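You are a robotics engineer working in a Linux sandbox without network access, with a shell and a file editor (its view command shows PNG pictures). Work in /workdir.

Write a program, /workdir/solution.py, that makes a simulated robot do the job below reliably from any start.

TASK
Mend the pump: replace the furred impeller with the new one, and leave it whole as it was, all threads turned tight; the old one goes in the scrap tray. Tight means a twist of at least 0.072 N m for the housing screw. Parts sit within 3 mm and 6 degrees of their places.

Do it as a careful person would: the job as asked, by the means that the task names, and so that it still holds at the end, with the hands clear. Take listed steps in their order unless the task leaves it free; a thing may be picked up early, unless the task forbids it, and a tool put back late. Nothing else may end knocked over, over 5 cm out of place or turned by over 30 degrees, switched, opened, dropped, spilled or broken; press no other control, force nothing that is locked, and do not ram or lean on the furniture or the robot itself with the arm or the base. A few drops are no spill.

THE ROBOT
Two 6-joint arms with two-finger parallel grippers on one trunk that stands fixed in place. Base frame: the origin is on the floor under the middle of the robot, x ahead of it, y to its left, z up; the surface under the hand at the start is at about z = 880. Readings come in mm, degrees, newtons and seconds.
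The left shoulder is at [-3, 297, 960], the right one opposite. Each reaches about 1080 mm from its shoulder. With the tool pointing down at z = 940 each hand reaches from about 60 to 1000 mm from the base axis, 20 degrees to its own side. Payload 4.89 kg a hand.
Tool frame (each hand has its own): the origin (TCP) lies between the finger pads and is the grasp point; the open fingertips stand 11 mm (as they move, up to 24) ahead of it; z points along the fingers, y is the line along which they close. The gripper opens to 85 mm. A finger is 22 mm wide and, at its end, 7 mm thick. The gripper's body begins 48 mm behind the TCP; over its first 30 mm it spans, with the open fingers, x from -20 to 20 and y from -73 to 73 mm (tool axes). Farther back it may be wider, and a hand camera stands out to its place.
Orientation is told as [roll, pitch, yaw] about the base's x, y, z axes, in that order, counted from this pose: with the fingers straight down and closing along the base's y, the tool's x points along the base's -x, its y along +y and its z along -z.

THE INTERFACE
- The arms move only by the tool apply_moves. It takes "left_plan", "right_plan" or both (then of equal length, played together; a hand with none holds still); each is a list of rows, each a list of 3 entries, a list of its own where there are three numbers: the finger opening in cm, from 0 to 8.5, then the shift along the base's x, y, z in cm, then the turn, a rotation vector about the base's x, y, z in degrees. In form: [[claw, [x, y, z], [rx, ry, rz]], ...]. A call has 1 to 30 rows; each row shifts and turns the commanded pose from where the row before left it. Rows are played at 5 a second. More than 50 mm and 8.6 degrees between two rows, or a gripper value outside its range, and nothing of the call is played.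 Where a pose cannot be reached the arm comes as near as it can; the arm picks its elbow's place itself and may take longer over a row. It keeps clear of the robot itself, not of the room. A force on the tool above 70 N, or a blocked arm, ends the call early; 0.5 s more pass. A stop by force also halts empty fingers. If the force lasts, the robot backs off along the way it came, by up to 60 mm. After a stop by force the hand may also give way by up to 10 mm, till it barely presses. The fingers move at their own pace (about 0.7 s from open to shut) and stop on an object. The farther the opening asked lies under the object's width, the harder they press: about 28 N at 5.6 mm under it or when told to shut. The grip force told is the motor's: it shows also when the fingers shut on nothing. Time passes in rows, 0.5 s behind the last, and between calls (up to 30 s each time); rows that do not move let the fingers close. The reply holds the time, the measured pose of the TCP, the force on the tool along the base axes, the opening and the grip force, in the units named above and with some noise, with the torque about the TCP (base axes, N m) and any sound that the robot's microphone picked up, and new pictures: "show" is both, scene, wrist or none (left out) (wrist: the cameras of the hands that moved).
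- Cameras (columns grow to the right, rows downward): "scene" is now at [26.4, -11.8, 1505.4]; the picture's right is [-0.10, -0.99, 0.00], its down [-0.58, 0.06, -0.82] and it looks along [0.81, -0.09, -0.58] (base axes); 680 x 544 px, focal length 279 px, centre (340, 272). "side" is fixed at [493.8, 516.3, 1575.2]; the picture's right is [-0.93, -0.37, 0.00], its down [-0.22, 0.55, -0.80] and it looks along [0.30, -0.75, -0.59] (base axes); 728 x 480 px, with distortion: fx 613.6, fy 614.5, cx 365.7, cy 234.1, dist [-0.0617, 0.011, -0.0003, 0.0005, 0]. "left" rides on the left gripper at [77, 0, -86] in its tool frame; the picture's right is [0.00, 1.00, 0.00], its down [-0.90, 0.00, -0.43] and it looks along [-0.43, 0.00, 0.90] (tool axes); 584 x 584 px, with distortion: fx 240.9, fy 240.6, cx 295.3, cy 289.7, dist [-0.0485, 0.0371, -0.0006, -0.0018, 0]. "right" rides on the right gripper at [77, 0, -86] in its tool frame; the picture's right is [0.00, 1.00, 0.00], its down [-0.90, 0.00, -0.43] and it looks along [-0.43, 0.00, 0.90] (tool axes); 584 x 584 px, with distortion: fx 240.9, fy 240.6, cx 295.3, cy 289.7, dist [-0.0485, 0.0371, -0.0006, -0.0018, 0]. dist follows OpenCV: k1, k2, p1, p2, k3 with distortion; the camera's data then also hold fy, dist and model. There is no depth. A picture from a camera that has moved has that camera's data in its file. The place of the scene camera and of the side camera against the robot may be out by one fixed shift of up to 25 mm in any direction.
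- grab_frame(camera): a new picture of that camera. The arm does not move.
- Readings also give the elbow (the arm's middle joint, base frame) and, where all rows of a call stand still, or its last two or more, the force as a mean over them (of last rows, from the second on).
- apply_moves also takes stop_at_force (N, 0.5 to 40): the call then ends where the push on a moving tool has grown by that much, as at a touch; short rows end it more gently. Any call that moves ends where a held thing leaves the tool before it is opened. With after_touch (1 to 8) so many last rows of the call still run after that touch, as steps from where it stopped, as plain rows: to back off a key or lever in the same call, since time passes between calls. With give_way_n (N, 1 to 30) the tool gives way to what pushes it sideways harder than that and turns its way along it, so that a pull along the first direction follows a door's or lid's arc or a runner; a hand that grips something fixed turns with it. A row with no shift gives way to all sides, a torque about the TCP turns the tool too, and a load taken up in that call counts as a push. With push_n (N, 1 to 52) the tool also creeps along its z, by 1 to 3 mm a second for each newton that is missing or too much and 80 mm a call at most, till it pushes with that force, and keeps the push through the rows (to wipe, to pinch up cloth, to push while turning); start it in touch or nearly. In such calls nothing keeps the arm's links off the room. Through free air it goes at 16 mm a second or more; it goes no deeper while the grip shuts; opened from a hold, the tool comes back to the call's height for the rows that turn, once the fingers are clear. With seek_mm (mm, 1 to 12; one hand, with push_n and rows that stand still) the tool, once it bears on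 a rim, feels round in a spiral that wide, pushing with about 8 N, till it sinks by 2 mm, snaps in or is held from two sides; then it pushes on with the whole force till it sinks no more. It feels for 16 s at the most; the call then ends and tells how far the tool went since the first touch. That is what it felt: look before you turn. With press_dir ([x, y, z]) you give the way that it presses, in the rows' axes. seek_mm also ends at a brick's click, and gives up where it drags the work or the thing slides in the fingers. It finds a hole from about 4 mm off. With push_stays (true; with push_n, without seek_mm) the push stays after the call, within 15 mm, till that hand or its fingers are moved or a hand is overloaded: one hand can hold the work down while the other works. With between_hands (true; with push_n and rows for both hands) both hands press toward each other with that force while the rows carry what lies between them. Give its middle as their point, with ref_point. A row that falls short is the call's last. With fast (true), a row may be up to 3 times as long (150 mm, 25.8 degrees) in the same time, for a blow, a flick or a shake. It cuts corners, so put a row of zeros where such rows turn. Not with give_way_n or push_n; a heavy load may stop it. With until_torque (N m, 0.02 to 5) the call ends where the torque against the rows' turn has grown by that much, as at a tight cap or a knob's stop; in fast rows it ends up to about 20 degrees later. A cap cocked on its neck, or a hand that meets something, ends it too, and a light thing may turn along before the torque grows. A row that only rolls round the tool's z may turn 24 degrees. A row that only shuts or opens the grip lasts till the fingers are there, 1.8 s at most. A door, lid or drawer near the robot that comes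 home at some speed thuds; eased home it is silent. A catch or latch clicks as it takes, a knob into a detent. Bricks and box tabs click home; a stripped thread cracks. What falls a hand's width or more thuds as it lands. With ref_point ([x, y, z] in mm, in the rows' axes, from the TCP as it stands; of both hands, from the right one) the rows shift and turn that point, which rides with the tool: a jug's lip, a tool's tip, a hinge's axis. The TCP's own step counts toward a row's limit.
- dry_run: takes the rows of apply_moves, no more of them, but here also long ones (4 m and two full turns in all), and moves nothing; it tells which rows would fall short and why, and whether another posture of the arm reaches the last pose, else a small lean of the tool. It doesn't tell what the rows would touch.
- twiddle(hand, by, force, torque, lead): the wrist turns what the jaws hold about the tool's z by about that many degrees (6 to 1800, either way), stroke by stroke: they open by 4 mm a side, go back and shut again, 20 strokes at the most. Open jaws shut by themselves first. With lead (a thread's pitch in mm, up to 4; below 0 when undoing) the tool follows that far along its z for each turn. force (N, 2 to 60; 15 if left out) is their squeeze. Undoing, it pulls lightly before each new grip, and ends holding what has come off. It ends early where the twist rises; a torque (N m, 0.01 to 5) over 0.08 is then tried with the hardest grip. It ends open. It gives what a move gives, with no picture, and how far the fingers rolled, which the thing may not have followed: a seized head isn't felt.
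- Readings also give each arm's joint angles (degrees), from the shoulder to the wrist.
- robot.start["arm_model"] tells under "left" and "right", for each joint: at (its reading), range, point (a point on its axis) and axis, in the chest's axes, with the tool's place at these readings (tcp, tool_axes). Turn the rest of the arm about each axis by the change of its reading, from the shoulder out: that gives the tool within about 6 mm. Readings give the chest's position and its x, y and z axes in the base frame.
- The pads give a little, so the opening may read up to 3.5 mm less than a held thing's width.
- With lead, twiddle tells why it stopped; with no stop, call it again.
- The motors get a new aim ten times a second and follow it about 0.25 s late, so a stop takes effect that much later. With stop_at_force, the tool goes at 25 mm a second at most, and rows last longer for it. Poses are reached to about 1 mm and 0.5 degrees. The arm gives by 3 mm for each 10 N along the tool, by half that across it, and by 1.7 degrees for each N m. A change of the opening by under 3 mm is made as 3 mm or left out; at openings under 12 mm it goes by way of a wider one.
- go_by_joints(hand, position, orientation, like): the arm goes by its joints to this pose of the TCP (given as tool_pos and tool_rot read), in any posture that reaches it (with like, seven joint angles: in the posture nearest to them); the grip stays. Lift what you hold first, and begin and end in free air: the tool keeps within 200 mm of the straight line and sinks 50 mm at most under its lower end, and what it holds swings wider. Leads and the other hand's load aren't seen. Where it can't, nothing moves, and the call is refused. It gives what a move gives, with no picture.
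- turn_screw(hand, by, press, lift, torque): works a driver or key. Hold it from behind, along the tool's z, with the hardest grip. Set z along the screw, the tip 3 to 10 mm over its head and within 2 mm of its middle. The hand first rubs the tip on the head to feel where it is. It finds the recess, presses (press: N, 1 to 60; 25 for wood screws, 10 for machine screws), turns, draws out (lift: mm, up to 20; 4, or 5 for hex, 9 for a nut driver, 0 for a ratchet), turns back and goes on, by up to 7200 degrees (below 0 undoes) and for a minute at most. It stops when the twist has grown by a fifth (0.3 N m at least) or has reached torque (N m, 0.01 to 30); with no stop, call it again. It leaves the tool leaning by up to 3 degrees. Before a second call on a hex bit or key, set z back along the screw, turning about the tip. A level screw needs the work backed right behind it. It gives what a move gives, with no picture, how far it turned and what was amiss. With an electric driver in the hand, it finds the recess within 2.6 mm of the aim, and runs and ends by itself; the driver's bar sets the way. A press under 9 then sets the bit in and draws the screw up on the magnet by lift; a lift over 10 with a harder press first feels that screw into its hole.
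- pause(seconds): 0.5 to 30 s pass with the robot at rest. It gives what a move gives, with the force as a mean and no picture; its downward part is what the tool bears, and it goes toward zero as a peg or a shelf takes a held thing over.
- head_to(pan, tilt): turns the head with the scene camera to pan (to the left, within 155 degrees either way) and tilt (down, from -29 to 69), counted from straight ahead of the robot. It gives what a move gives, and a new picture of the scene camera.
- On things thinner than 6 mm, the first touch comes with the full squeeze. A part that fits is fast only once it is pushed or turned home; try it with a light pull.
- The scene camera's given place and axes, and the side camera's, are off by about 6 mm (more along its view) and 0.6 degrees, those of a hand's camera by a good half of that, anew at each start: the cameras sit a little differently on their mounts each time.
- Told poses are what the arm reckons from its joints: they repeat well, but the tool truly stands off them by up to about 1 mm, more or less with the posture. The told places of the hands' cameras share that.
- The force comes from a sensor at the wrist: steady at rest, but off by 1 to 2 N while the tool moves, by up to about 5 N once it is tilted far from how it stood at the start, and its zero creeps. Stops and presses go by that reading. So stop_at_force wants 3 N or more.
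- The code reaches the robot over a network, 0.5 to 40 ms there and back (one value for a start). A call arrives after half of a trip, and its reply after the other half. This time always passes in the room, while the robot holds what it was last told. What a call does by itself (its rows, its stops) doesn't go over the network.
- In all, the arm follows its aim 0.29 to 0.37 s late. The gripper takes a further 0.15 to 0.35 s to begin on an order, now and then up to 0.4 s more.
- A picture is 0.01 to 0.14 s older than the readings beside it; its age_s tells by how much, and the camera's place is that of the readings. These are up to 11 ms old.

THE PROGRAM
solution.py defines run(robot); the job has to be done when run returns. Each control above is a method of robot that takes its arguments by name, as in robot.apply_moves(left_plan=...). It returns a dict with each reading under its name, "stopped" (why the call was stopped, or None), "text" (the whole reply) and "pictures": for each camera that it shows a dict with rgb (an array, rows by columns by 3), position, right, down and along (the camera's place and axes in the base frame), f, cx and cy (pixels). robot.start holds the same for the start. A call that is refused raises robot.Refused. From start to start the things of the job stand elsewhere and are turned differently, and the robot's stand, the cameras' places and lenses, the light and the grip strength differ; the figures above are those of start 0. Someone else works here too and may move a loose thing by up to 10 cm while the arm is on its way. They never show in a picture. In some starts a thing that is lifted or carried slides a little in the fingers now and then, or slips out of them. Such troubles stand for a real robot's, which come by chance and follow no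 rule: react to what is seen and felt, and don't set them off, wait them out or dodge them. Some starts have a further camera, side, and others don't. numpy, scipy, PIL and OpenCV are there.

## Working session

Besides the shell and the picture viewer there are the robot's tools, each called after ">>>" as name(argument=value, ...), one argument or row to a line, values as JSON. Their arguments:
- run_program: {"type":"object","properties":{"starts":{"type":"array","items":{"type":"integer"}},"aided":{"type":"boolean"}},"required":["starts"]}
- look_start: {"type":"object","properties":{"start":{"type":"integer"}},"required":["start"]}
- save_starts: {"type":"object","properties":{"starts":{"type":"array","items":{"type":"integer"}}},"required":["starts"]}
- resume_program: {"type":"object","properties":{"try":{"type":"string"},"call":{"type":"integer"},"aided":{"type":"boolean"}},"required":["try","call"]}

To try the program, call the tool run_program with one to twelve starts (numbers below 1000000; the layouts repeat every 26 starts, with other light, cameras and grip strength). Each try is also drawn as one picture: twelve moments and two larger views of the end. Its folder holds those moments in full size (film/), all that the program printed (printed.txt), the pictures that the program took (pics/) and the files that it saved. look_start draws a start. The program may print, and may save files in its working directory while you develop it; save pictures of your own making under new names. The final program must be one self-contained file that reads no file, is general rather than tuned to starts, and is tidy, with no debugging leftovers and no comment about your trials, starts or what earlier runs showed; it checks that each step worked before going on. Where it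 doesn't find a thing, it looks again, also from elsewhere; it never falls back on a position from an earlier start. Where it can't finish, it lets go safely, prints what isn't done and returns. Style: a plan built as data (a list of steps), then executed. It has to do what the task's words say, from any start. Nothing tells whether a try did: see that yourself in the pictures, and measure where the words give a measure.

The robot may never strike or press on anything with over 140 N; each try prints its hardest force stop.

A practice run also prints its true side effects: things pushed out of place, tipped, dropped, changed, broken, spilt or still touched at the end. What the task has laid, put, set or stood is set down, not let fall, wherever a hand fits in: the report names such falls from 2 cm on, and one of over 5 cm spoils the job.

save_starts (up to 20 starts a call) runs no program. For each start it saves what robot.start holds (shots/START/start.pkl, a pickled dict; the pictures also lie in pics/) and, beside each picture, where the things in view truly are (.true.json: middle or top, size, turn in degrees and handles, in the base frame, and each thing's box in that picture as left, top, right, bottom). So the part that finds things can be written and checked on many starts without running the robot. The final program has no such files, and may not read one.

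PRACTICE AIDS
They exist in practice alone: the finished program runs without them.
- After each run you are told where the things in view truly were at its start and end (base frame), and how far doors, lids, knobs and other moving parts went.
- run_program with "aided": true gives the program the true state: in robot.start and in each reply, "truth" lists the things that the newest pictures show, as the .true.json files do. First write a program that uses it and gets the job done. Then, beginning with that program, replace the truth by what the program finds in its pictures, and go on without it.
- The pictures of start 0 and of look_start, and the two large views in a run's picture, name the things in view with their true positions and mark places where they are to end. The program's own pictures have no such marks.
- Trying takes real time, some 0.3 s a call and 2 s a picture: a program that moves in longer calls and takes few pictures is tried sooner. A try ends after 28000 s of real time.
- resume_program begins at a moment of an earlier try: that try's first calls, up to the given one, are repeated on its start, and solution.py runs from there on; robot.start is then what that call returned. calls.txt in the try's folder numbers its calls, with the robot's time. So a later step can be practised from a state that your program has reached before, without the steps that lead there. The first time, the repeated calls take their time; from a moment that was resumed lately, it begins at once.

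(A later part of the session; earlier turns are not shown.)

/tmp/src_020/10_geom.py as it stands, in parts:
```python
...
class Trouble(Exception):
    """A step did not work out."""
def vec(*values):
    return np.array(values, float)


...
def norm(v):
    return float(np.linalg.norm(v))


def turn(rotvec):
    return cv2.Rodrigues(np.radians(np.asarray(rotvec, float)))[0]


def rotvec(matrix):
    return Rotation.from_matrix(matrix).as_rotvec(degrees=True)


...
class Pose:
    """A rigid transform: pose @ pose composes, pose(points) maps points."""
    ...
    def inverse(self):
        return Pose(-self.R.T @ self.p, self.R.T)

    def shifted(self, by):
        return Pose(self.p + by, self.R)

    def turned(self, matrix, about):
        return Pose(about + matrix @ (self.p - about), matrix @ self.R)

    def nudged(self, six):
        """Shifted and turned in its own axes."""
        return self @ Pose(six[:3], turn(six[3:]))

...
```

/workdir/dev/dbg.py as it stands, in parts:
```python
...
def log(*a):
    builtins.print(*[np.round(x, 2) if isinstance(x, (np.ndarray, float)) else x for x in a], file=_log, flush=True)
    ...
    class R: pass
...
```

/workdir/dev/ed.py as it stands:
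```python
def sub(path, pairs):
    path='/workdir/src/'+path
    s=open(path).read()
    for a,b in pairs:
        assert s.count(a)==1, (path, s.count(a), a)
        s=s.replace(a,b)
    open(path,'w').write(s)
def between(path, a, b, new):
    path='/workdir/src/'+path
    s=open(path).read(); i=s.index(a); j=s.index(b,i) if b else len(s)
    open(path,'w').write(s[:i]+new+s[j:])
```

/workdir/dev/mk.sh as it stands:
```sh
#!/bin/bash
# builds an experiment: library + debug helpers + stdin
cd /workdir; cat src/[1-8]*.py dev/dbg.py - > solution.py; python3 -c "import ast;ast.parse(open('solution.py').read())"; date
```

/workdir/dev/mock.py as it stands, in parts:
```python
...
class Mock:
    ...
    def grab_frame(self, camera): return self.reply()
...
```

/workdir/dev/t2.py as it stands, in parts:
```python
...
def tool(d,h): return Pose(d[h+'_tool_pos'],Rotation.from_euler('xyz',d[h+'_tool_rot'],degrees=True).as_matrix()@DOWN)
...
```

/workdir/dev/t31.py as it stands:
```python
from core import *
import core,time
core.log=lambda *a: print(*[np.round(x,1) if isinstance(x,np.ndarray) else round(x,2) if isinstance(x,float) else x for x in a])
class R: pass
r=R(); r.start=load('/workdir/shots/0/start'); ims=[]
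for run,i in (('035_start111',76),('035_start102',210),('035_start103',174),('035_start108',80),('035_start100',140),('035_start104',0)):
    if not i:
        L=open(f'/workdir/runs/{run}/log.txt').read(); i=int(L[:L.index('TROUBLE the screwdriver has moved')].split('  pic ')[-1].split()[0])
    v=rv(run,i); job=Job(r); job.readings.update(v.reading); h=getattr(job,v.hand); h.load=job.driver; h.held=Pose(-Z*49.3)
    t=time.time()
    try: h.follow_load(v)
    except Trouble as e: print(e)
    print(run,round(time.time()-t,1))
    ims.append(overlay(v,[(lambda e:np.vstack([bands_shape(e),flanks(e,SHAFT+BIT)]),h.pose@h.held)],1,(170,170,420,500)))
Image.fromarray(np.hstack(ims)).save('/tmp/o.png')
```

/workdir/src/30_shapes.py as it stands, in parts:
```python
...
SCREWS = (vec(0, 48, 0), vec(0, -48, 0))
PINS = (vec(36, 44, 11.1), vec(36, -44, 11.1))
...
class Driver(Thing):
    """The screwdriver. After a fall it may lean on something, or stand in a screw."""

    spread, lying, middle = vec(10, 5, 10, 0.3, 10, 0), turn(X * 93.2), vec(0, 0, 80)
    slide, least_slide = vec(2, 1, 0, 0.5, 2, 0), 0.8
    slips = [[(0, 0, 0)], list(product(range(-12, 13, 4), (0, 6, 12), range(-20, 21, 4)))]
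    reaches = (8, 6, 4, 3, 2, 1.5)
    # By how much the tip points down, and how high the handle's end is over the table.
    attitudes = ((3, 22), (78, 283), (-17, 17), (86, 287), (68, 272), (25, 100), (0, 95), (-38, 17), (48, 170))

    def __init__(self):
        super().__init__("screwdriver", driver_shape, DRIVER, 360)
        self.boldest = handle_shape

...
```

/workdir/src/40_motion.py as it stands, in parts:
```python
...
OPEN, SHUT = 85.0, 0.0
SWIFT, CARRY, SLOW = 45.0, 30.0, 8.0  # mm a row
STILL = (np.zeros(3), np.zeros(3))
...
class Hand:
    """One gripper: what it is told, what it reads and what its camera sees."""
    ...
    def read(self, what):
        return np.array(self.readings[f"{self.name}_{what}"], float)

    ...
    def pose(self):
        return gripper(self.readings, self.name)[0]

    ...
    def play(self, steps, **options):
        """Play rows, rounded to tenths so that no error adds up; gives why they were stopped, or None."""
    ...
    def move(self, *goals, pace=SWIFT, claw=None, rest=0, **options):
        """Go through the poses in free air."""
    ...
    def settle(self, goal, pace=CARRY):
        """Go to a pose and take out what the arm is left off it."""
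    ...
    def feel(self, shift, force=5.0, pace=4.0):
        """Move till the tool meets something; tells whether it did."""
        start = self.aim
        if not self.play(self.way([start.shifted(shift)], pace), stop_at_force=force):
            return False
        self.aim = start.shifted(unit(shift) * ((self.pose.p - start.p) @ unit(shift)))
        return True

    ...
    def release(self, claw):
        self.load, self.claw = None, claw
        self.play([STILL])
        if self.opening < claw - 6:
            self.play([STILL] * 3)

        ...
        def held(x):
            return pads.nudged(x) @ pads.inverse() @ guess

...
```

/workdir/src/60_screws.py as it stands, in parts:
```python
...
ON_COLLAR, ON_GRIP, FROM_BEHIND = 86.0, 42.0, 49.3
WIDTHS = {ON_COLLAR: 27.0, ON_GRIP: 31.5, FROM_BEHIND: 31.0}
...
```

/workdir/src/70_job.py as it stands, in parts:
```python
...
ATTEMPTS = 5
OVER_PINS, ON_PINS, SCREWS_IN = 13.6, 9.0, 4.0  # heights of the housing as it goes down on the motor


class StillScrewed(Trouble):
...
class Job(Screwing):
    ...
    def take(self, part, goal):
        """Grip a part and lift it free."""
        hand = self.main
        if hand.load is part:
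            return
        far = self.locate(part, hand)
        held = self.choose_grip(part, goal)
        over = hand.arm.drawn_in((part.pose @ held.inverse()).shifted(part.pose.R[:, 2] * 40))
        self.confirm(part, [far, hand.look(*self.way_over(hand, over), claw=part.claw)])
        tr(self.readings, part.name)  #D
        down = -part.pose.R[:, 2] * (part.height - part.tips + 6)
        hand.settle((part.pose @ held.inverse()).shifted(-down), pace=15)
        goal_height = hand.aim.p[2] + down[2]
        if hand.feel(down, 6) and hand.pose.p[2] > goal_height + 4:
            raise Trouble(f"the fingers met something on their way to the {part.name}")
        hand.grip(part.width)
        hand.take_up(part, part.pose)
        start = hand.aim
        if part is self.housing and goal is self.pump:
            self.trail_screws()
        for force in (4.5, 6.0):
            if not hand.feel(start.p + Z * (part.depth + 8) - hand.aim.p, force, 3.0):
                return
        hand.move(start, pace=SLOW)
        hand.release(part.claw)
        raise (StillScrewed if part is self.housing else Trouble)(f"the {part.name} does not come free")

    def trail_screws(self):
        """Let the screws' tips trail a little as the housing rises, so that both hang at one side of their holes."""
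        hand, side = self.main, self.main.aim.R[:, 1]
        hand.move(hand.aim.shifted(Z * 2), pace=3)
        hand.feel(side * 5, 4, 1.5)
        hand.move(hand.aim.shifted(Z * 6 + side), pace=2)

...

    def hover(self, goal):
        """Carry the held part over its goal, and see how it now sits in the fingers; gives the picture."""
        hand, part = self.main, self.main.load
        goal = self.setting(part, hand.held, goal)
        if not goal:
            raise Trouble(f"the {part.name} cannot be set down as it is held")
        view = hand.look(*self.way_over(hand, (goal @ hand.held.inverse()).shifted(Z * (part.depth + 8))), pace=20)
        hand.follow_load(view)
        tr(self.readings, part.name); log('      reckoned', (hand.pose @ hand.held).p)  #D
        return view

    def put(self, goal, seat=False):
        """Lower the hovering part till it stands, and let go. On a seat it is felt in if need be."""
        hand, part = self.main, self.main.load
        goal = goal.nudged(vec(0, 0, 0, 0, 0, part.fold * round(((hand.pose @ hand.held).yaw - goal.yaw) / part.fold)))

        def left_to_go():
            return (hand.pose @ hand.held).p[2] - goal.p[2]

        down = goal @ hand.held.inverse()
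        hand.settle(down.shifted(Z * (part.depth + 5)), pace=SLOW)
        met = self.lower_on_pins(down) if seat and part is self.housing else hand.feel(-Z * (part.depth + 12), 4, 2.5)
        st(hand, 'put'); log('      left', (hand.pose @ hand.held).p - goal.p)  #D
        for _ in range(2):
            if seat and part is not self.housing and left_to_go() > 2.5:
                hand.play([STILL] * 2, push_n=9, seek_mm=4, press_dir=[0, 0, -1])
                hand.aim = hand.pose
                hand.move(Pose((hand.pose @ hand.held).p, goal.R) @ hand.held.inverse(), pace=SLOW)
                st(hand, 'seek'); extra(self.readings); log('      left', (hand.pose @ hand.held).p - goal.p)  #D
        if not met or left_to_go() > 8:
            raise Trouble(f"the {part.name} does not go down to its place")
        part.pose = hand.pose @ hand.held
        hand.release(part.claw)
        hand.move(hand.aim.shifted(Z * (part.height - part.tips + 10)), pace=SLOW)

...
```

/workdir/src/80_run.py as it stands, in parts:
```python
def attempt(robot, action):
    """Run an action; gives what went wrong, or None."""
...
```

View /tmp/o.png

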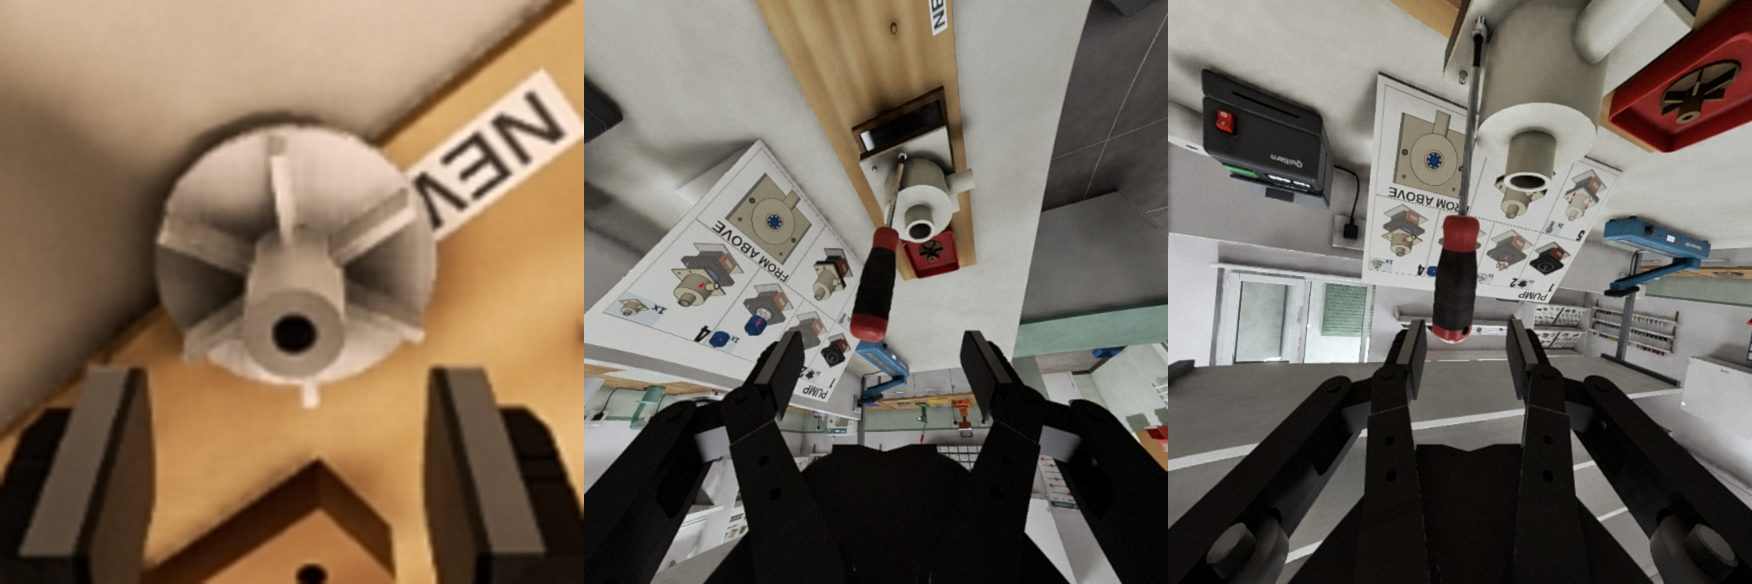

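```bash
cd /workdir && sed -i 's/list(product(range(-12, 13, 4), (0, 6, 12), range(-20, 21, 4)))/list(product(range(-20, 21, 4), (0, 6, 12), range(-20, 21, 4)))/' src/30_shapes.py && cd dev && sed -i 's/flanks(e,SHAFT+BIT)/flanks(e,SHAFT),flanks(e,BIT)/' t31.py && python3 t31.py | grep -v "0\.[01][0-9]*$"
```

```text
      in hand screwdriver jump 24.39 [-2.9 -0.  -1.4] [24.3  0.   0.4] -0.01 pad 16.22 0.45
035_start111 5.4
      in hand screwdriver jump 28.05 [-0.2 -0.   4.6] [-27.2   0.    6.4] 0.02 pad -19.13 0.69
035_start102 5.6
      in hand screwdriver jump 14.85 [-3.7 -0.   4.8] [13.5  0.   5.5] 0.02 pad 8.37 0.59
035_start103 5.5
      in hand screwdriver jump 14.26 [-0.8  0.  -0.3] [-14.2   0.    0.1] -0.01 pad -10.23 0.78
035_start108 5.6
      in hand screwdriver jump 13.46 [-11.3   0.    0.1] [-13.5   0.    0.1] -0.0 pad -12.83 0.62
035_start100 5.5
      in hand screwdriver jump 11.87 [-0.7 -0.  -0.3] [-11.9   0.   -0. ] 0.01 pad -8.52 0.62
035_start104 5.5
```

View /tmp/o.png

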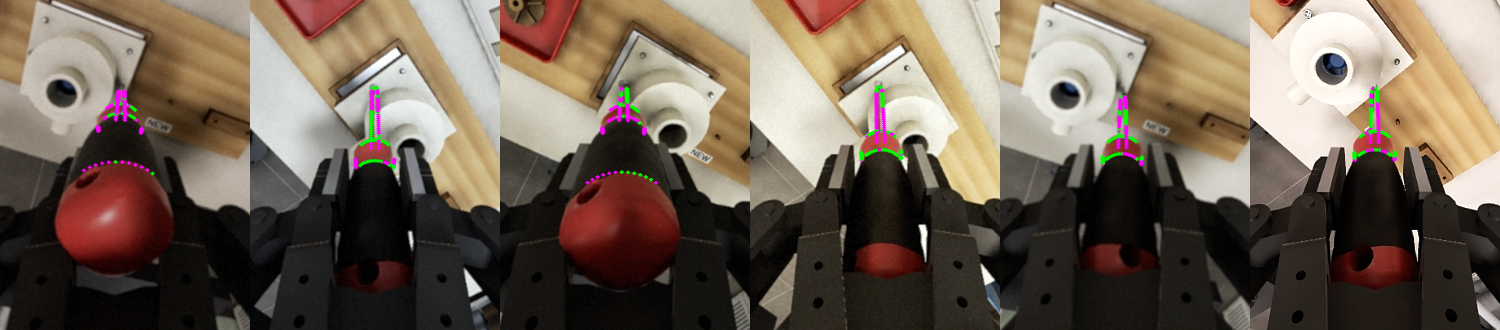

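```bash
cd /workdir && python3 - <<'EOF'
import sys; sys.path.insert(0,'dev')
from ed import *
sub('70_job.py',[
("""        if part is self.housing and goal is self.pump:
""","""        if part is self.housing and part.pose.p[2] < self.pump.p[2] - 20:
"""),
])
between('70_job.py','    def trail_screws(self):','    def hover(self, goal):','''    def twisted(self, tool, angle, rise):
        """A pose of the hand that holds the housing, raised, and turned about the point between the pins' holes."""
        return tool.turned(turn(Z * angle), tool(self.main.held(X * PINS[0][0]))).shifted(Z * rise)

    def trail_screws(self):
        """Twist the housing as it rises from the table, so that its loose screws trail to one side of their holes."""
        start = self.main.aim
        self.main.move(*(self.twisted(start, angle, rise) for angle, rise in ((0, 2), (5, 2), (6, 8))), pace=3)

    def lower_on_pins(self, seat):
        """Feel the housing over its two pins, and slide it down twisted against them:
        that brings the trailed screws right over their threads."""
        hand = self.main
        if hand.feel(Z * (seat.p[2] + OVER_PINS - hand.aim.p[2]), 4, 2.5):
            raise Trouble("the housing does not go over the strainer")
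        for k in range(14):
            middle = seat.shifted(turn(Z * 137.5 * k) @ X * 0.55 * math.sqrt(k))
            hand.settle(middle.shifted(Z * OVER_PINS), pace=SLOW)
            zero = hand.twist  #D
            if not hand.feel(Z * (ON_PINS - OVER_PINS), 3.5, 1.5):
                break
            hand.move(middle.shifted(Z * OVER_PINS), pace=SLOW)
        else:
            raise Trouble("the housing does not go over its pins")
        hand.move(self.twisted(middle, TWIST, ON_PINS), pace=3, rest=1)
        log('      pins', k, hand.pose.p - self.twisted(middle, TWIST, 0).p, rotvec(hand.pose.R @ seat.R.T)[2], hand.twist - zero, hand.force)  #D
        hand.move(self.twisted(middle, TWIST, SCREWS_IN), middle.shifted(Z * SCREWS_IN), pace=1.7)

''')
sub('70_job.py',[
("""        met = self.lower_on_pins(down) if seat and part is self.housing else hand.feel(-Z * (part.depth + 12), 4, 2.5)
""","""        on_pins = seat and part is self.housing
        if on_pins:
            self.lower_on_pins(down)
        met = hand.feel(-Z * (left_to_go() + 7), 8 if on_pins else 4, 2.5)
"""),
("if seat and part is not self.housing and left_to_go() > 2.5:","if seat and not on_pins and left_to_go() > 2.5:"),
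("""as it goes down on the motor
""","""as it goes down on the motor
TWIST = 3.2  # a little more than the housing's play on its pins
"""),
])
EOF
cat > dev/e_cycle.txt <<'EOF'
_plan = Job.plan; _grip = Hand.grip; _scanned = []
def grip(h, width):
    if width == WIDTHS[FROM_BEHIND] and not _scanned:
        _scanned.append(1); start = h.aim; out = []
        for roll in list(range(-90, 91, 15)) + [0]:
            h.move(start.turned(turn(start.R[:, 2] * roll), start.p), claw=50, rest=1)
            h.claw = SHUT; h.play([STILL]); h.play([STILL]); out.append(h.opening); h.release(50)
        log('SCAN', out)
    _grip(h, width)
def cycles(job):
    h, part = job.main, job.housing
    rng = np.random.default_rng(int(job.readings['t'] * 10))
    job.take(part, job.pump); table = part.pose @ h.held.inverse()
    job.hover(job.pump)
    for k in range(20):
        e = rng.normal(size=3).clip(-1.6, 1.6) * (0.0, 0.45)[k % 2]
        seat = job.pump.nudged(vec(e[0], e[1], 0, 0, 0, e[2])) @ h.held.inverse()
        h.settle(seat.shifted(Z * 62), pace=20); h.move(seat.shifted(Z * 20), pace=10)
        trouble = attempt(job.robot, lambda: job.lower_on_pins(seat))
        o = job.robot.grab_frame(camera='scene')
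        s = [(t['centre'], t['tilt']) for t in o.get('truth') or [] if t['name'] == 'housing screw']
        ok = len(s) == 2 and all(c[2] == 962 and t < 3 for c, t in s)
        log('TRIAL', k, e, 'ok' if ok else s, trouble or '', [(t['centre'][:2], t['yaw']) for t in o['truth'] if t['name'] == 'pump motor'])
        if any(min(norm(vec(*c[:2]) - job.pump(q)[:2]) for q in SCREWS) > 3.5 for c, t in s): break
        if h.feel(Z * 14, 6, 3): log('CAUGHT'); break
        h.move(seat.shifted(Z * 65), pace=10)
        h.move(Pose((*table.p[:2], h.aim.p[2]), table.R), table.shifted(Z * 10), pace=20)
        h.move(table, pace=2.5, rest=1)
        job.trail_screws()
        h.move(Pose((*table.p[:2], seat.p[2] + 65), table.R), pace=20)
        if k % 5 == 4: job.hover(job.pump)
def plan(job):
    if job.main is job.right and job.pump and job.pump.p[0] > 820: Hand.grip = grip
    return _plan(job)[:7] + [('cycles', lambda: cycles(job))]
Hand.grip = grip
Job.plan = plan
ATTEMPTS = 2
EOF
python3 - <<'EOF'
import re
s=open('/workdir/dev/e_cycle.txt').read()
s=s.replace("    if job.main is job.right and job.pump and job.pump.p[0] > 820: Hand.grip = grip\n","").replace("if width == WIDTHS[FROM_BEHIND] and not _scanned:","if width == WIDTHS[FROM_BEHIND] and not _scanned and h.aim.p[0] < 740:")
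open('/workdir/dev/e_cycle.txt','w').write(s)
EOF
python3 dev/mock.py "[0,1]" 2>&1 | cut -c1-150 | tail -8; dev/mk.sh < dev/e_cycle.txt
```

```text
   ELBOW left 7.384536888430244 143
   ELBOW left 7.35038356034411 143
   ELBOW left 8.185981400734544 143
   ELBOW left 8.60525843249269 143
   ELBOW left 8.407780320586044 590
   UNREACHABLE left [ 783.  -25. 1129.] 590
Done: the pump has its new impeller and both screws are tight.
   t 717 calls 333 pics 93 [6.8, 6.8] {'housing': [795.0, 30.0, 956.0], 'strainer': [795.0, 30.0, 956.0], 'old': [805.0, 220.0, 894.0], 'new': [795.0,
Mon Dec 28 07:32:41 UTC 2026
```

```bash
cd /workdir && wc -l src/*.py && cat src/10_geom.py src/40_motion.py
```

```text
   99 src/10_geom.py
  263 src/20_vision.py
  231 src/30_shapes.py
  273 src/40_motion.py
  194 src/50_bench.py
  367 src/60_screws.py
  245 src/70_job.py
   39 src/80_run.py
 1711 total
import math
from contextlib import contextmanager
from itertools import product

import cv2
import numpy as np
from scipy.spatial.transform import Rotation

# ---------------------------------------------------------------------------
# Geometry (mm and degrees throughout)
# ---------------------------------------------------------------------------

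X, Y, Z = np.eye(3)
DOWN = np.diag([-1.0, 1.0, -1.0])  # the tool's axes at orientation [0, 0, 0]


class Trouble(Exception):
    """A step did not work out."""


def vec(*values):
    return np.array(values, float)


def unit(v):
    return v / np.linalg.norm(v, axis=-1, keepdims=True)


def norm(v):
    return float(np.linalg.norm(v))


def turn(rotvec):
    return cv2.Rodrigues(np.radians(np.asarray(rotvec, float)))[0]


def rotvec(matrix):
    return Rotation.from_matrix(matrix).as_rotvec(degrees=True)


def swing(a, b):
    """The shortest turn that takes direction a to direction b."""
    axis = np.cross(unit(a), unit(b))
    if norm(axis) < 1e-9:
        return np.eye(3)
    return turn(unit(axis) * angle_between(a, b))


def angle_between(a, b):
    return math.degrees(math.atan2(norm(np.cross(a, b)), a @ b))


def heading(v):
    return math.degrees(math.atan2(v[1], v[0]))


def wrap(angle, period=360.0):
    return (angle + period / 2) % period - period / 2


class Pose:
    """A rigid transform: pose @ pose composes, pose(points) maps points."""

    def __init__(self, p=(0, 0, 0), R=None):
        self.p = np.array(p, float)
        self.R = np.eye(3) if R is None else R

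    def __matmul__(self, other):
        return Pose(self(other.p), self.R @ other.R)

    def __call__(self, points):
        return np.asarray(points, float) @ self.R.T + self.p

    def inverse(self):
        return Pose(-self.R.T @ self.p, self.R.T)

    def shifted(self, by):
        return Pose(self.p + by, self.R)

    def turned(self, matrix, about):
        return Pose(about + matrix @ (self.p - about), matrix @ self.R)

    def nudged(self, six):
        """Shifted and turned in its own axes."""
        return self @ Pose(six[:3], turn(six[3:]))

    @property
    def yaw(self):
        return heading(self.R[:, 0])

    @property
    def tilt(self):
        return angle_between(self.R[:, 2], Z)


def upright(p, yaw=0.0):
    return Pose(p, turn(Z * yaw))


# ---------------------------------------------------------------------------
# The arms
# ---------------------------------------------------------------------------

OPEN, SHUT = 85.0, 0.0
SWIFT, CARRY, SLOW = 45.0, 30.0, 8.0  # mm a row
STILL = (np.zeros(3), np.zeros(3))
LEAST_ELBOW = 13.0
LEAST_WIDTH = 11.0  # of anything that is held
PADS, FINGERTIPS = 12.0, 23.0  # ahead of the TCP, when nearly shut


def pointing(direction, yaw):
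    """Tool axes: turned by yaw while pointing down, then swung to the direction."""
    return swing(-Z, direction) @ turn(Z * yaw) @ DOWN


def leaning(yaw, lean):
    """Tool axes that point down and, by lean, toward yaw; the fingers close level."""
    return turn(Z * yaw) @ turn(-Y * lean) @ DOWN


def between_pads(held):
    """A held thing's pose in the tool's frame, with its axis brought midway between the pads."""
    axis, flat = held.R[:, 2], vec(1, 0, 1)
    return Pose(held.p * flat, swing(axis, axis * flat) @ held.R)


def slid(held, across, outward, swivel):
    """A held thing's pose in the tool's frame after it has slid between the pads."""
    return Pose(vec(across, 0, PADS + outward), turn(Y * swivel)) @ Pose(-Z * PADS) @ held


class Bumped(Trouble):
    """A hand has met something in what was taken for free air."""


class Arm:
    """The arm's joints, to tell beforehand what it reaches."""

    def __init__(self, model, chest):
        self.at = np.array(model["at"], float)
        self.limits = np.array(model["range"], float).T
        self.points = chest(model["point"])
        self.axes = np.array(model["axis"], float) @ chest.R.T
        self.tool = chest @ Pose(model["tcp"], np.array(model["tool_axes"], float).T)

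    def solve(self, goal):
        """Joint angles for a pose of the tool, or None."""
        angles = self.at.copy()
        for _ in range(50):
            link, points, axes = Pose(), [], []
            for point, axis, change in zip(self.points, self.axes, angles - self.at):
                points.append(link(point))
                axes.append(link.R @ axis)
                link = link @ Pose().turned(turn(axis * change), point)
            tool = link @ self.tool
            miss = np.r_[goal.p - tool.p, 300 * np.radians(rotvec(goal.R @ tool.R.T))]
            if norm(miss) < 0.3:
                return angles
            slopes = np.vstack([np.cross(axes, tool.p - points).T, 300 * np.array(axes).T])
            step = np.degrees(slopes.T @ np.linalg.solve(slopes @ slopes.T + 100 * np.eye(6), miss))
            angles += step * min(1.0, 20 / np.abs(step).max())
            angles[6] = wrap(angles[6])
            angles[:6] = np.clip(angles, *self.limits)[:6]
        return None

    def reaches(self, *goals):
        solutions = map(self.solve, goals)
        return all(angles is not None and angles[3] > LEAST_ELBOW for angles in solutions)

    def bearing(self, point):
        """The direction in which the arm reaches out to a point."""
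        return heading(point - self.points[0])

    def drawn_in(self, pose):
        """The pose, shifted toward the shoulder as far as it takes to reach it."""
        inward = -turn(Z * self.bearing(pose.p)) @ X
        for distance in range(0, 400, 5):
            if self.reaches(pose.shifted(distance * inward)):
                return pose.shifted(distance * inward)
        raise Trouble("a place is out of the arm's reach")


def gripper(readings, name):
    """The pose and the opening of a gripper."""
    axes = Rotation.from_euler("xyz", readings[f"{name}_tool_rot"], degrees=True).as_matrix() @ DOWN
    return Pose(readings[f"{name}_tool_pos"], axes), float(readings[f"{name}_opening"])


class Hand:
    """One gripper: what it is told, what it reads and what its camera sees."""

    def __init__(self, robot, name, readings):
        self.robot, self.name, self.readings = robot, name, readings
        chest = Pose(readings["chest position"], np.array(readings["chest axes"], float).T)
        self.arm = Arm(readings["arm_model"][name], chest)
        self.side = 1 if name == "left" else -1
        self.aim = self.pose
        self.claw = min(OPEN, self.opening)
        self.mount = np.zeros(6)  # how its camera sits off the told place
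        self.load = self.held = None  # the thing that it holds, and that thing's pose in the tool's frame

    def read(self, what):
        return np.array(self.readings[f"{self.name}_{what}"], float)

    @property
    def pose(self):
        return gripper(self.readings, self.name)[0]

    @property
    def opening(self):
        return gripper(self.readings, self.name)[1]

    @property
    def force(self):
        return self.read("wrist_force")

    @property
    def twist(self):
        """The torque against a roll about the tool's z axis."""
        return float(-self.read("wrist_torque") @ self.pose.R[:, 2])

    @property
    def wrist(self):
        return float(self.read("joint angles")[6])

    def yaw_of(self, pose):
        """The pose's yaw, counted so that the wrist gets there without passing its end."""
        bearing = self.arm.bearing(pose.p)
        return bearing + wrap(heading(-(swing(pose.R[:, 2], -Z) @ pose.R)[:, 0]) - bearing)

    def steps_to(self, start, goal, pace):
        """Rows (shift, turn) of a straight way."""
        yaws = self.yaw_of(start), self.yaw_of(goal)
        angle = math.hypot(angle_between(start.R[:, 2], goal.R[:, 2]), yaws[1] - yaws[0])
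        count = max(1, math.ceil(norm(goal.p - start.p) / pace), math.ceil(angle / min(8.0, pace / 3)))
        while True:
            axes = [pointing(start.R[:, 2] * (1 - t) + goal.R[:, 2] * t, yaws[0] * (1 - t) + yaws[1] * t)
                    for t in np.linspace(0, 1, count + 1)]
            turns = [rotvec(b @ a.T) for a, b in zip(axes, axes[1:])]
            if max(map(norm, turns)) < 8.5:
                return [((goal.p - start.p) / count, by) for by in turns]
            count += 1

    def check_load(self, gone=False):
        if self.load and (gone or self.opening < LEAST_WIDTH):
            lost, self.load = self.load, None
            lost.fall(self.pose @ self.held)
            raise Trouble(f"the {lost.name} has slipped out of the {self.name} hand")

    def play(self, steps, **options):
        """Play rows, rounded to tenths so that no error adds up; gives why they were stopped, or None."""
        self.check_load()
        rows = np.diff(np.round(np.cumsum(steps, axis=0), 1), axis=0, prepend=0)
        for first in range(0, len(rows), 30):
            plan = []
            for shift, by in rows[first:first + 30]:
                plan.append([self.claw / 10, (shift / 10).tolist(), by.tolist()])
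                self.aim = Pose(self.aim.p + shift, turn(by) @ self.aim.R)
            extra = {key: value for key, value in options.items() if first + 30 >= len(rows) or key != "show"}
            self.readings.update(self.robot.apply_moves(**{f"{self.name}_plan": plan}, **extra))
            if self.readings["stopped"]:
                self.aim = self.pose
                log('   STOP', self.name, self.readings['t'], self.readings['stopped'][:150])  #D
            self.check_load("left the tool" in str(self.readings["stopped"]))
            if self.readings["stopped"]:
                return self.readings["stopped"]
        return None

    def way(self, goals, pace):
        starts = (self.aim,) + tuple(goals)
        return [step for start, goal in zip(starts, goals) for step in self.steps_to(start, goal, pace)]

    def move(self, *goals, pace=SWIFT, claw=None, rest=0, **options):
        """Go through the poses in free air."""
        self.claw = self.claw if claw is None else claw
        stopped = self.play(self.way(goals, pace) + [STILL] * rest, **options)
        if stopped:
            raise Bumped(f"the {self.name} hand was stopped on its way: {stopped}")
        if norm(self.pose.p - self.aim.p) > 6:
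            self.aim = self.pose
            raise Trouble(f"the {self.name} hand fell short of its goal")

    def settle(self, goal, pace=CARRY):
        """Go to a pose and take out what the arm is left off it."""
        self.move(goal, pace=pace, rest=2)
        for _ in range(2):
            if norm(self.pose.p - goal.p) < 0.4 and norm(rotvec(self.pose.R @ goal.R.T)) < 0.15:
                break
            self.aim = self.pose
            self.move(goal, rest=2)
        self.aim = self.pose

    def feel(self, shift, force=5.0, pace=4.0):
        """Move till the tool meets something; tells whether it did."""
        start = self.aim
        if not self.play(self.way([start.shifted(shift)], pace), stop_at_force=force):
            return False
        self.aim = start.shifted(unit(shift) * ((self.pose.p - start.p) @ unit(shift)))
        return True

    def about(self, point, steps, **options):
        """Play rows that shift and turn a point that is fixed in the tool's frame."""
        goal = self.aim(point) + sum(shift for shift, _ in steps)
        stopped = self.play(steps, ref_point=[float(v) for v in self.aim.R @ point], **options)
        if not stopped:
            self.aim = self.aim.shifted(goal - self.aim(point))
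        return stopped

    def take_up(self, thing, pose):
        self.load, self.held = thing, between_pads(self.pose.inverse() @ pose)

    def grip(self, width):
        """Shut the fingers on something about that wide."""
        self.claw = SHUT
        self.play([STILL])
        self.play([STILL])
        st(self, 'grip')  #D
        if abs(self.opening - width) > 4.0:
            raise Trouble(f"the {self.name} hand has not got hold")

    def release(self, claw):
        self.load, self.claw = None, claw
        self.play([STILL])
        if self.opening < claw - 6:
            self.play([STILL] * 3)

    def look(self, *goals, pace=SWIFT, claw=None):
        """Go through the poses, come to rest and take a picture."""
        self.move(*goals, pace=pace, claw=claw, rest=2 if goals else 1, show="wrist")
        return self.view()

    def view(self):
        save(self)  #D
        return View(self.readings["pictures"][self.name], self.pose.p, self.mount,
                    [gripper(self.readings, name) for name in ("left", "right")])

    def sight_load(self, view, slip):
        """The load's pose in the tool's frame as the hand's own camera shows it, and how well that fits."""
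        pads, guess = Pose(Z * PADS), slid(self.held, *slip)
        start = view.pose.inverse() @ self.pose

        def held(x):
            return pads.nudged(x) @ pads.inverse() @ guess

        shape = self.load.shape_in_hand(view, self.pose @ guess)
        x, (share,) = fit([(view, shape, lambda x: start @ held(x))], self.load.slide, self.load.reaches)
        return between_pads(held(x)), share - 0.01 * slip[1]

    def follow_load(self, view):
        """Take note if a picture shows that the load has slid in the fingers."""
        load = self.load
        for slips in load.slips:
            seen, share = max((self.sight_load(view, slip) for slip in slips), key=lambda found: found[1])
            jump = np.linalg.norm(seen(load.outline) - self.held(load.outline), axis=1).max()
            log('      in hand', load.name, 'jump', jump, seen(Z * load.height) - self.held(Z * load.height), seen.p - self.held.p, (self.held.inverse() @ seen).yaw, 'pad', seen(Z * 61)[0], share)  #D
            if share > SEEN / 2:
                self.held = seen if jump > load.least_slide else self.held
                return
        raise Trouble(f"the {load.name} has moved in the fingers")


def backed(pose, distance):
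    return pose.shifted(-distance * pose.R[:, 2])


def sighting(target, distance, axes, pixel_down=-0.15):
    """The tool's pose from which its camera sees the target a little over the picture's middle."""
    way = axes @ CAMERA.R @ unit(vec(0, pixel_down, 1))
    return Pose(target - distance * way - axes @ CAMERA.p, axes)
```

```bash
cd /workdir && cat src/50_bench.py
```

```text
# ---------------------------------------------------------------------------
# The bench: where things are, and ways between them
# ---------------------------------------------------------------------------

HEADROOM = 14.0
MARGINS = (8.0, 4.0, 0.0)  # round the hand: the widest that can be had is kept
FENCE = 150.0  # the hands keep before this line behind the pump, unless a thing has fallen there
# Looks for a thing: how far round its last place to search, from how far, at what yaw, and how far aside.
SEARCHES = ((110, 230, 45, 0), (110, 230, -45, 0), (260, 400, 0, 0), (110, 230, 0, 0), (260, 400, 50, 0),
            (260, 400, -50, 0), (260, 400, 0, 250), (260, 400, 0, -250))


def fits_in(tool, width, claw, obstacles, margin):
    """Whether a hand at that pose keeps clear of the obstacles as it shuts from claw to width."""
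    points = tool.inverse()(obstacles)
    near_camera = np.linalg.norm(points - CAMERA.p, axis=-1) < 26 + margin
    return not (in_gripper(points, claw, margin) | in_gripper(points, width, margin) | near_camera).any()


class Bench:
    """The main hand does the work; the helper passes the screwdriver and holds it meanwhile."""

    def __init__(self, robot):
        self.robot = robot
        self.readings = dict(robot.start)
        self.left, self.right = (Hand(robot, name, self.readings) for name in ("left", "right"))
        self.main, self.helper = self.right, self.left
        self.board = self.pump = None
        self.overview = []  # pictures of the whole board
        self.headroom = HEADROOM
        self.housing = Part("housing", housing_shape, HOUSING, 360, 57,
                            juts=[rectangle(*FLANGE_HALF, 14.0), line((-68, 0, 35), (-39, 0, 35), Z)])
        self.strainer = SmallPart("strainer", strainer_shape, STRAINER, 45, 27)
        self.old = Impeller("furred impeller", ANY, (0.0, 0.495))
        self.new = Impeller("new impeller", LIGHT, (0.485, 0.72))
        self.tray = Tray()
        self.driver = Driver()

    def other(self, hand):
        return self.left if hand is self.right else self.right

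    def standing(self):
        things = (self.housing, self.strainer, self.old, self.new, self.tray, self.driver)
        return [thing for thing in things if thing.pose and thing not in (self.left.load, self.right.load)]

    def obstacles(self, but):
        """Points on the motor, on the things that stand about, and on the fence."""
        motor = [rectangle(*FLANGE_HALF, z, gap=6.0)[:, :3] for z in (0, -15, -30, -45)] + [np.array(PINS)]
        behind = max(FENCE, self.board.inverse()(but.hull())[:, 0].max() + 40)
        fence = [line((behind + z / 4, -300, z), (behind + z / 4, 300, z), X, gap=15.0)[:, :3] for z in range(0, 200, 20)]
        points = [self.pump(np.vstack(motor)), self.board(np.vstack(fence))]
        points += [thing.hull() for thing in self.standing()
                   if thing is not but and (but is self.driver or norm((thing.pose.p - self.pump.p)[:2]) > 10)]
        return np.vstack(points)

    def clear_height(self, hand):
        """The height of the TCP at which the hand and the part in it pass over everything."""
        tops = [thing.hull()[:, 2].max() for thing in self.standing()]
        top = max(tops + [self.board.p[2] + PLATE_TOP + SHAFT_TOP])
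        return top + self.headroom + FINGERTIPS + (hand.load.tips + 2 if isinstance(hand.load, Part) else 0)

    def way_over(self, hand, goal):
        """Poses that lead the hand up, across and down to a goal."""
        height = self.clear_height(hand)
        return [hand.arm.drawn_in(pose.shifted(Z * (height - pose.p[2])))
                for pose in (hand.aim, goal) if pose.p[2] < height - 1] + [goal]

    def park(self, hand):
        place = Pose((610, 370 * hand.side, 1170), DOWN)
        if norm(hand.aim.p - place.p) > 3:
            hand.move(*self.way_over(hand, place) if self.board else [place], pace=CARRY if hand.load else SWIFT)

    def look_at(self, hand, target, distance, yaw):
        """A picture from above; yaw counts from the direction in which the arm reaches out."""
        lean = 30 if target[2] > self.pump.p[2] + INLET_TOP else 0
        pose = sighting(target, distance, leaning(hand.arm.bearing(target) + yaw, lean))
        pose.p[2] = max(pose.p[2], self.clear_height(hand))
        return hand.look(*self.way_over(hand, hand.arm.drawn_in(pose)), claw=None if hand.load else OPEN)

    def find_board(self):
        """Find the board roughly with the head's camera, and choose the main hand."""
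        self.park(self.left)
        self.park(self.right)
        for pan, tilt in ((0, 40), (30, 40), (-30, 40), (0, 55), (0, 28)):
            view = View(self.robot.head_to(pan=pan, tilt=tilt)["pictures"]["scene"])
            ahead = view.pose.R[:, 2]
            middle = view.pose.p + ahead * (TABLE_TOP + BOARD_THICK - view.pose.p[2]) / ahead[2]
            guess = scan(view, board_shape, Pose(middle), yaws(4, 44), 400, 10.0)[0]
            board, share = fit_pose([view], board_shape, guess, vec(20, 20, 20, 1, 1, 5))
            log('board', board.p, board.yaw, share)  #D
            if share > 0.6:
                self.board = upright((*board.p[:2], middle[2]), board.yaw)
                self.housing.pose = self.pump = self.board.shifted(Z * PLATE_TOP)
                self.main, self.helper = (self.right, self.left) if board.p[1] < 5 else (self.left, self.right)
                return
        raise Trouble("the pump's board is not in sight")

    def calibrate(self, hand):
        """Find how the hand's camera sits, from its own fingers, the board and the housing."""
        self.park(self.other(hand))
        hand.mount = np.zeros(6)
        views = [self.look_at(hand, self.board(Z * 60), 340, 0)]
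        guess = scan(views[0], board_shape, self.board, yaws(1.5, 7), 80, 4.0)[0]
        views += [self.look_at(hand, guess(Z * 60), 260, yaw * hand.side) for yaw in (-60, 60)]
        terms = []
        for view in views:
            def board_seen(x, view=view):
                return view.told.nudged(x[:6]).inverse() @ guess.nudged(x[6:12])
            terms += [(view, board_shape, board_seen),
                      (view, housing_shape, lambda x, seen=board_seen: seen(x) @ Pose(Z * PLATE_TOP).nudged(x[12:])),
                      (view, fingers_shape, lambda x: CAMERA.nudged(x[:6]).inverse())]
        x, shares = fit(terms, [4, 4, 4, 0.4, 0.4, 0.4, 10, 10, 10, 0.1, 0.1, 5, 2, 2, 0, 0, 0, 2],
                        (16, 12, 9, 7, 5, 4, 3, 2, 1.5, 1.5))
        log('calib', hand.name, guess.p - self.board.p, x, np.array(shares))  #D
        board = guess.nudged(x[6:12])
        self.board = upright(board.p, board.yaw)
        if np.reshape(shares, (3, 3)).mean(axis=0).min() < SEEN:
            raise Trouble(f"the {hand.name} camera does not see the pump on its board")
        hand.mount = x[:6]
        self.housing.pose = self.pump = self.board @ Pose(Z * PLATE_TOP).nudged(x[12:])
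        self.overview = views
        for view in views:
            view.pose = view.told.nudged(hand.mount)

    def note_places(self):
        """Find the loose things in the pictures of the whole board; a closer look follows before each is used."""
        self.strainer.pose = self.old.pose = self.pump
        for thing, side in ((self.new, -1), (self.driver, -1), (self.tray, 1)):
            place = self.board(vec(-10, 150 * side, 0))
            pose, share = max((thing.detect(view, place, 130) for view in self.overview), key=lambda found: found[1])
            thing.pose = pose if share >= SEEN else Pose(place, thing.lying)
            log('noted', thing.name, pose.p - self.board.p, pose.yaw, share)  #D

    def locate(self, thing, hand):
        """Find a thing, first where it was and then farther afield; gives a picture with it near the middle."""
        for span, distance, yaw, aside in SEARCHES:
            for _ in range(2):
                place, target = thing.pose.p, thing.pose(thing.middle)
                if span > 200:
                    place = target = self.board(vec(-50, target[1] - self.board.p[1] + aside, -BOARD_THICK / 2))
                view = self.look_at(hand, target, distance, yaw * -hand.side)
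                pose, share = thing.fit([view], thing.pose, thing.spread)
                if share < 0.65:
                    pose, share = thing.detect(view, place, span)
                if share < SEEN and isinstance(thing, Part):
                    pose, share = thing.detect(view, self.pump.p, 50)
                if share < SEEN:
                    break
                thing.pose = pose
                if distance < 300 and norm(pose(thing.middle) - target) < 30:
                    return view
                span, distance = SEARCHES[0][:2]
        raise Trouble(f"the {thing.name} is not to be found")

    def confirm(self, thing, views):
        """Fix a thing's pose from pictures taken from different sides."""
        spread = np.where(thing.spread > 0, 6.0, 0)
        pose, share = thing.fit(views, thing.pose, spread)
        if share < 0.8 * SEEN:
            pose, _ = fit_pose(views, thing.boldest, thing.pose, 3 * spread, (24, 18, 14, 10, 8, 6, 4, 3))
            pose, share = thing.fit(views, pose, spread)
        if share < 0.8 * SEEN:
            raise Trouble(f"the {thing.name} is no longer where it was seen")
        floors = self.board.p[2] + vec(-BOARD_THICK, 0, PLATE_TOP)
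        floor = floors[np.argmin(np.abs(floors - pose.p[2]))]
        if pose.tilt < 3 and abs(floor - pose.p[2]) < 2:
            pose, _ = thing.fit(views, upright((*pose.p[:2], floor), pose.yaw), LEVEL)
        thing.pose = pose

    def free_place(self, part):
        """A bare spot for a part on the table before the board."""
        hand, front = self.main, BOARD_MIDDLE[0] - BOARD_HALF[0]
        half = np.array(FLANGE_HALF if part is self.housing else (part.radius + 8,) * 2) + 5
        wanted = vec(front - half[0] - 10, 0 if part is self.housing else 130, -BOARD_THICK)
        grid = np.stack(np.broadcast_arrays(np.arange(front - 200, front, 2.0)[:, None],
                                            np.arange(-270, 270, 2.0)[None, :], -BOARD_THICK), -1)
        target = self.board(wanted)
        for yaw in (0, 30, -30):
            view = self.look_at(hand, target, 380, self.board.yaw - hand.arm.bearing(target) + yaw)
            pixels = view.pixels(self.board(grid))
            picture = np.log(np.maximum(view.colours(pixels), 0) + 20)
            rough = cv2.morphologyEx(picture, cv2.MORPH_GRADIENT, np.ones((3, 3))).max(axis=2) > 0.16
            off = picture - np.median(picture[-40:].reshape(-1, 3), axis=0)
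            bare = ~rough & (np.abs(off.mean(axis=2)) < 0.6) & (np.ptp(off, axis=2) < 0.2) & view.inside(pixels)
            room = cv2.erode(bare.astype(np.uint8), np.ones(np.ceil(half).astype(int)), borderValue=0) > 0
            cv2.imwrite(f'free{_n[0]}.png', np.vstack([view.colours(pixels)[..., ::-1], np.dstack([bare * 255, room * 255, rough * 255])]))  #D
            spots = grid[room]
            if len(spots):
                spot = spots[np.argmin(np.linalg.norm(spots - wanted, axis=1))]
                log('place', part.name, spot)  #D
                return upright(self.board(spot), self.pump.yaw)
        raise Trouble(f"there is no free place for the {part.name}")
```

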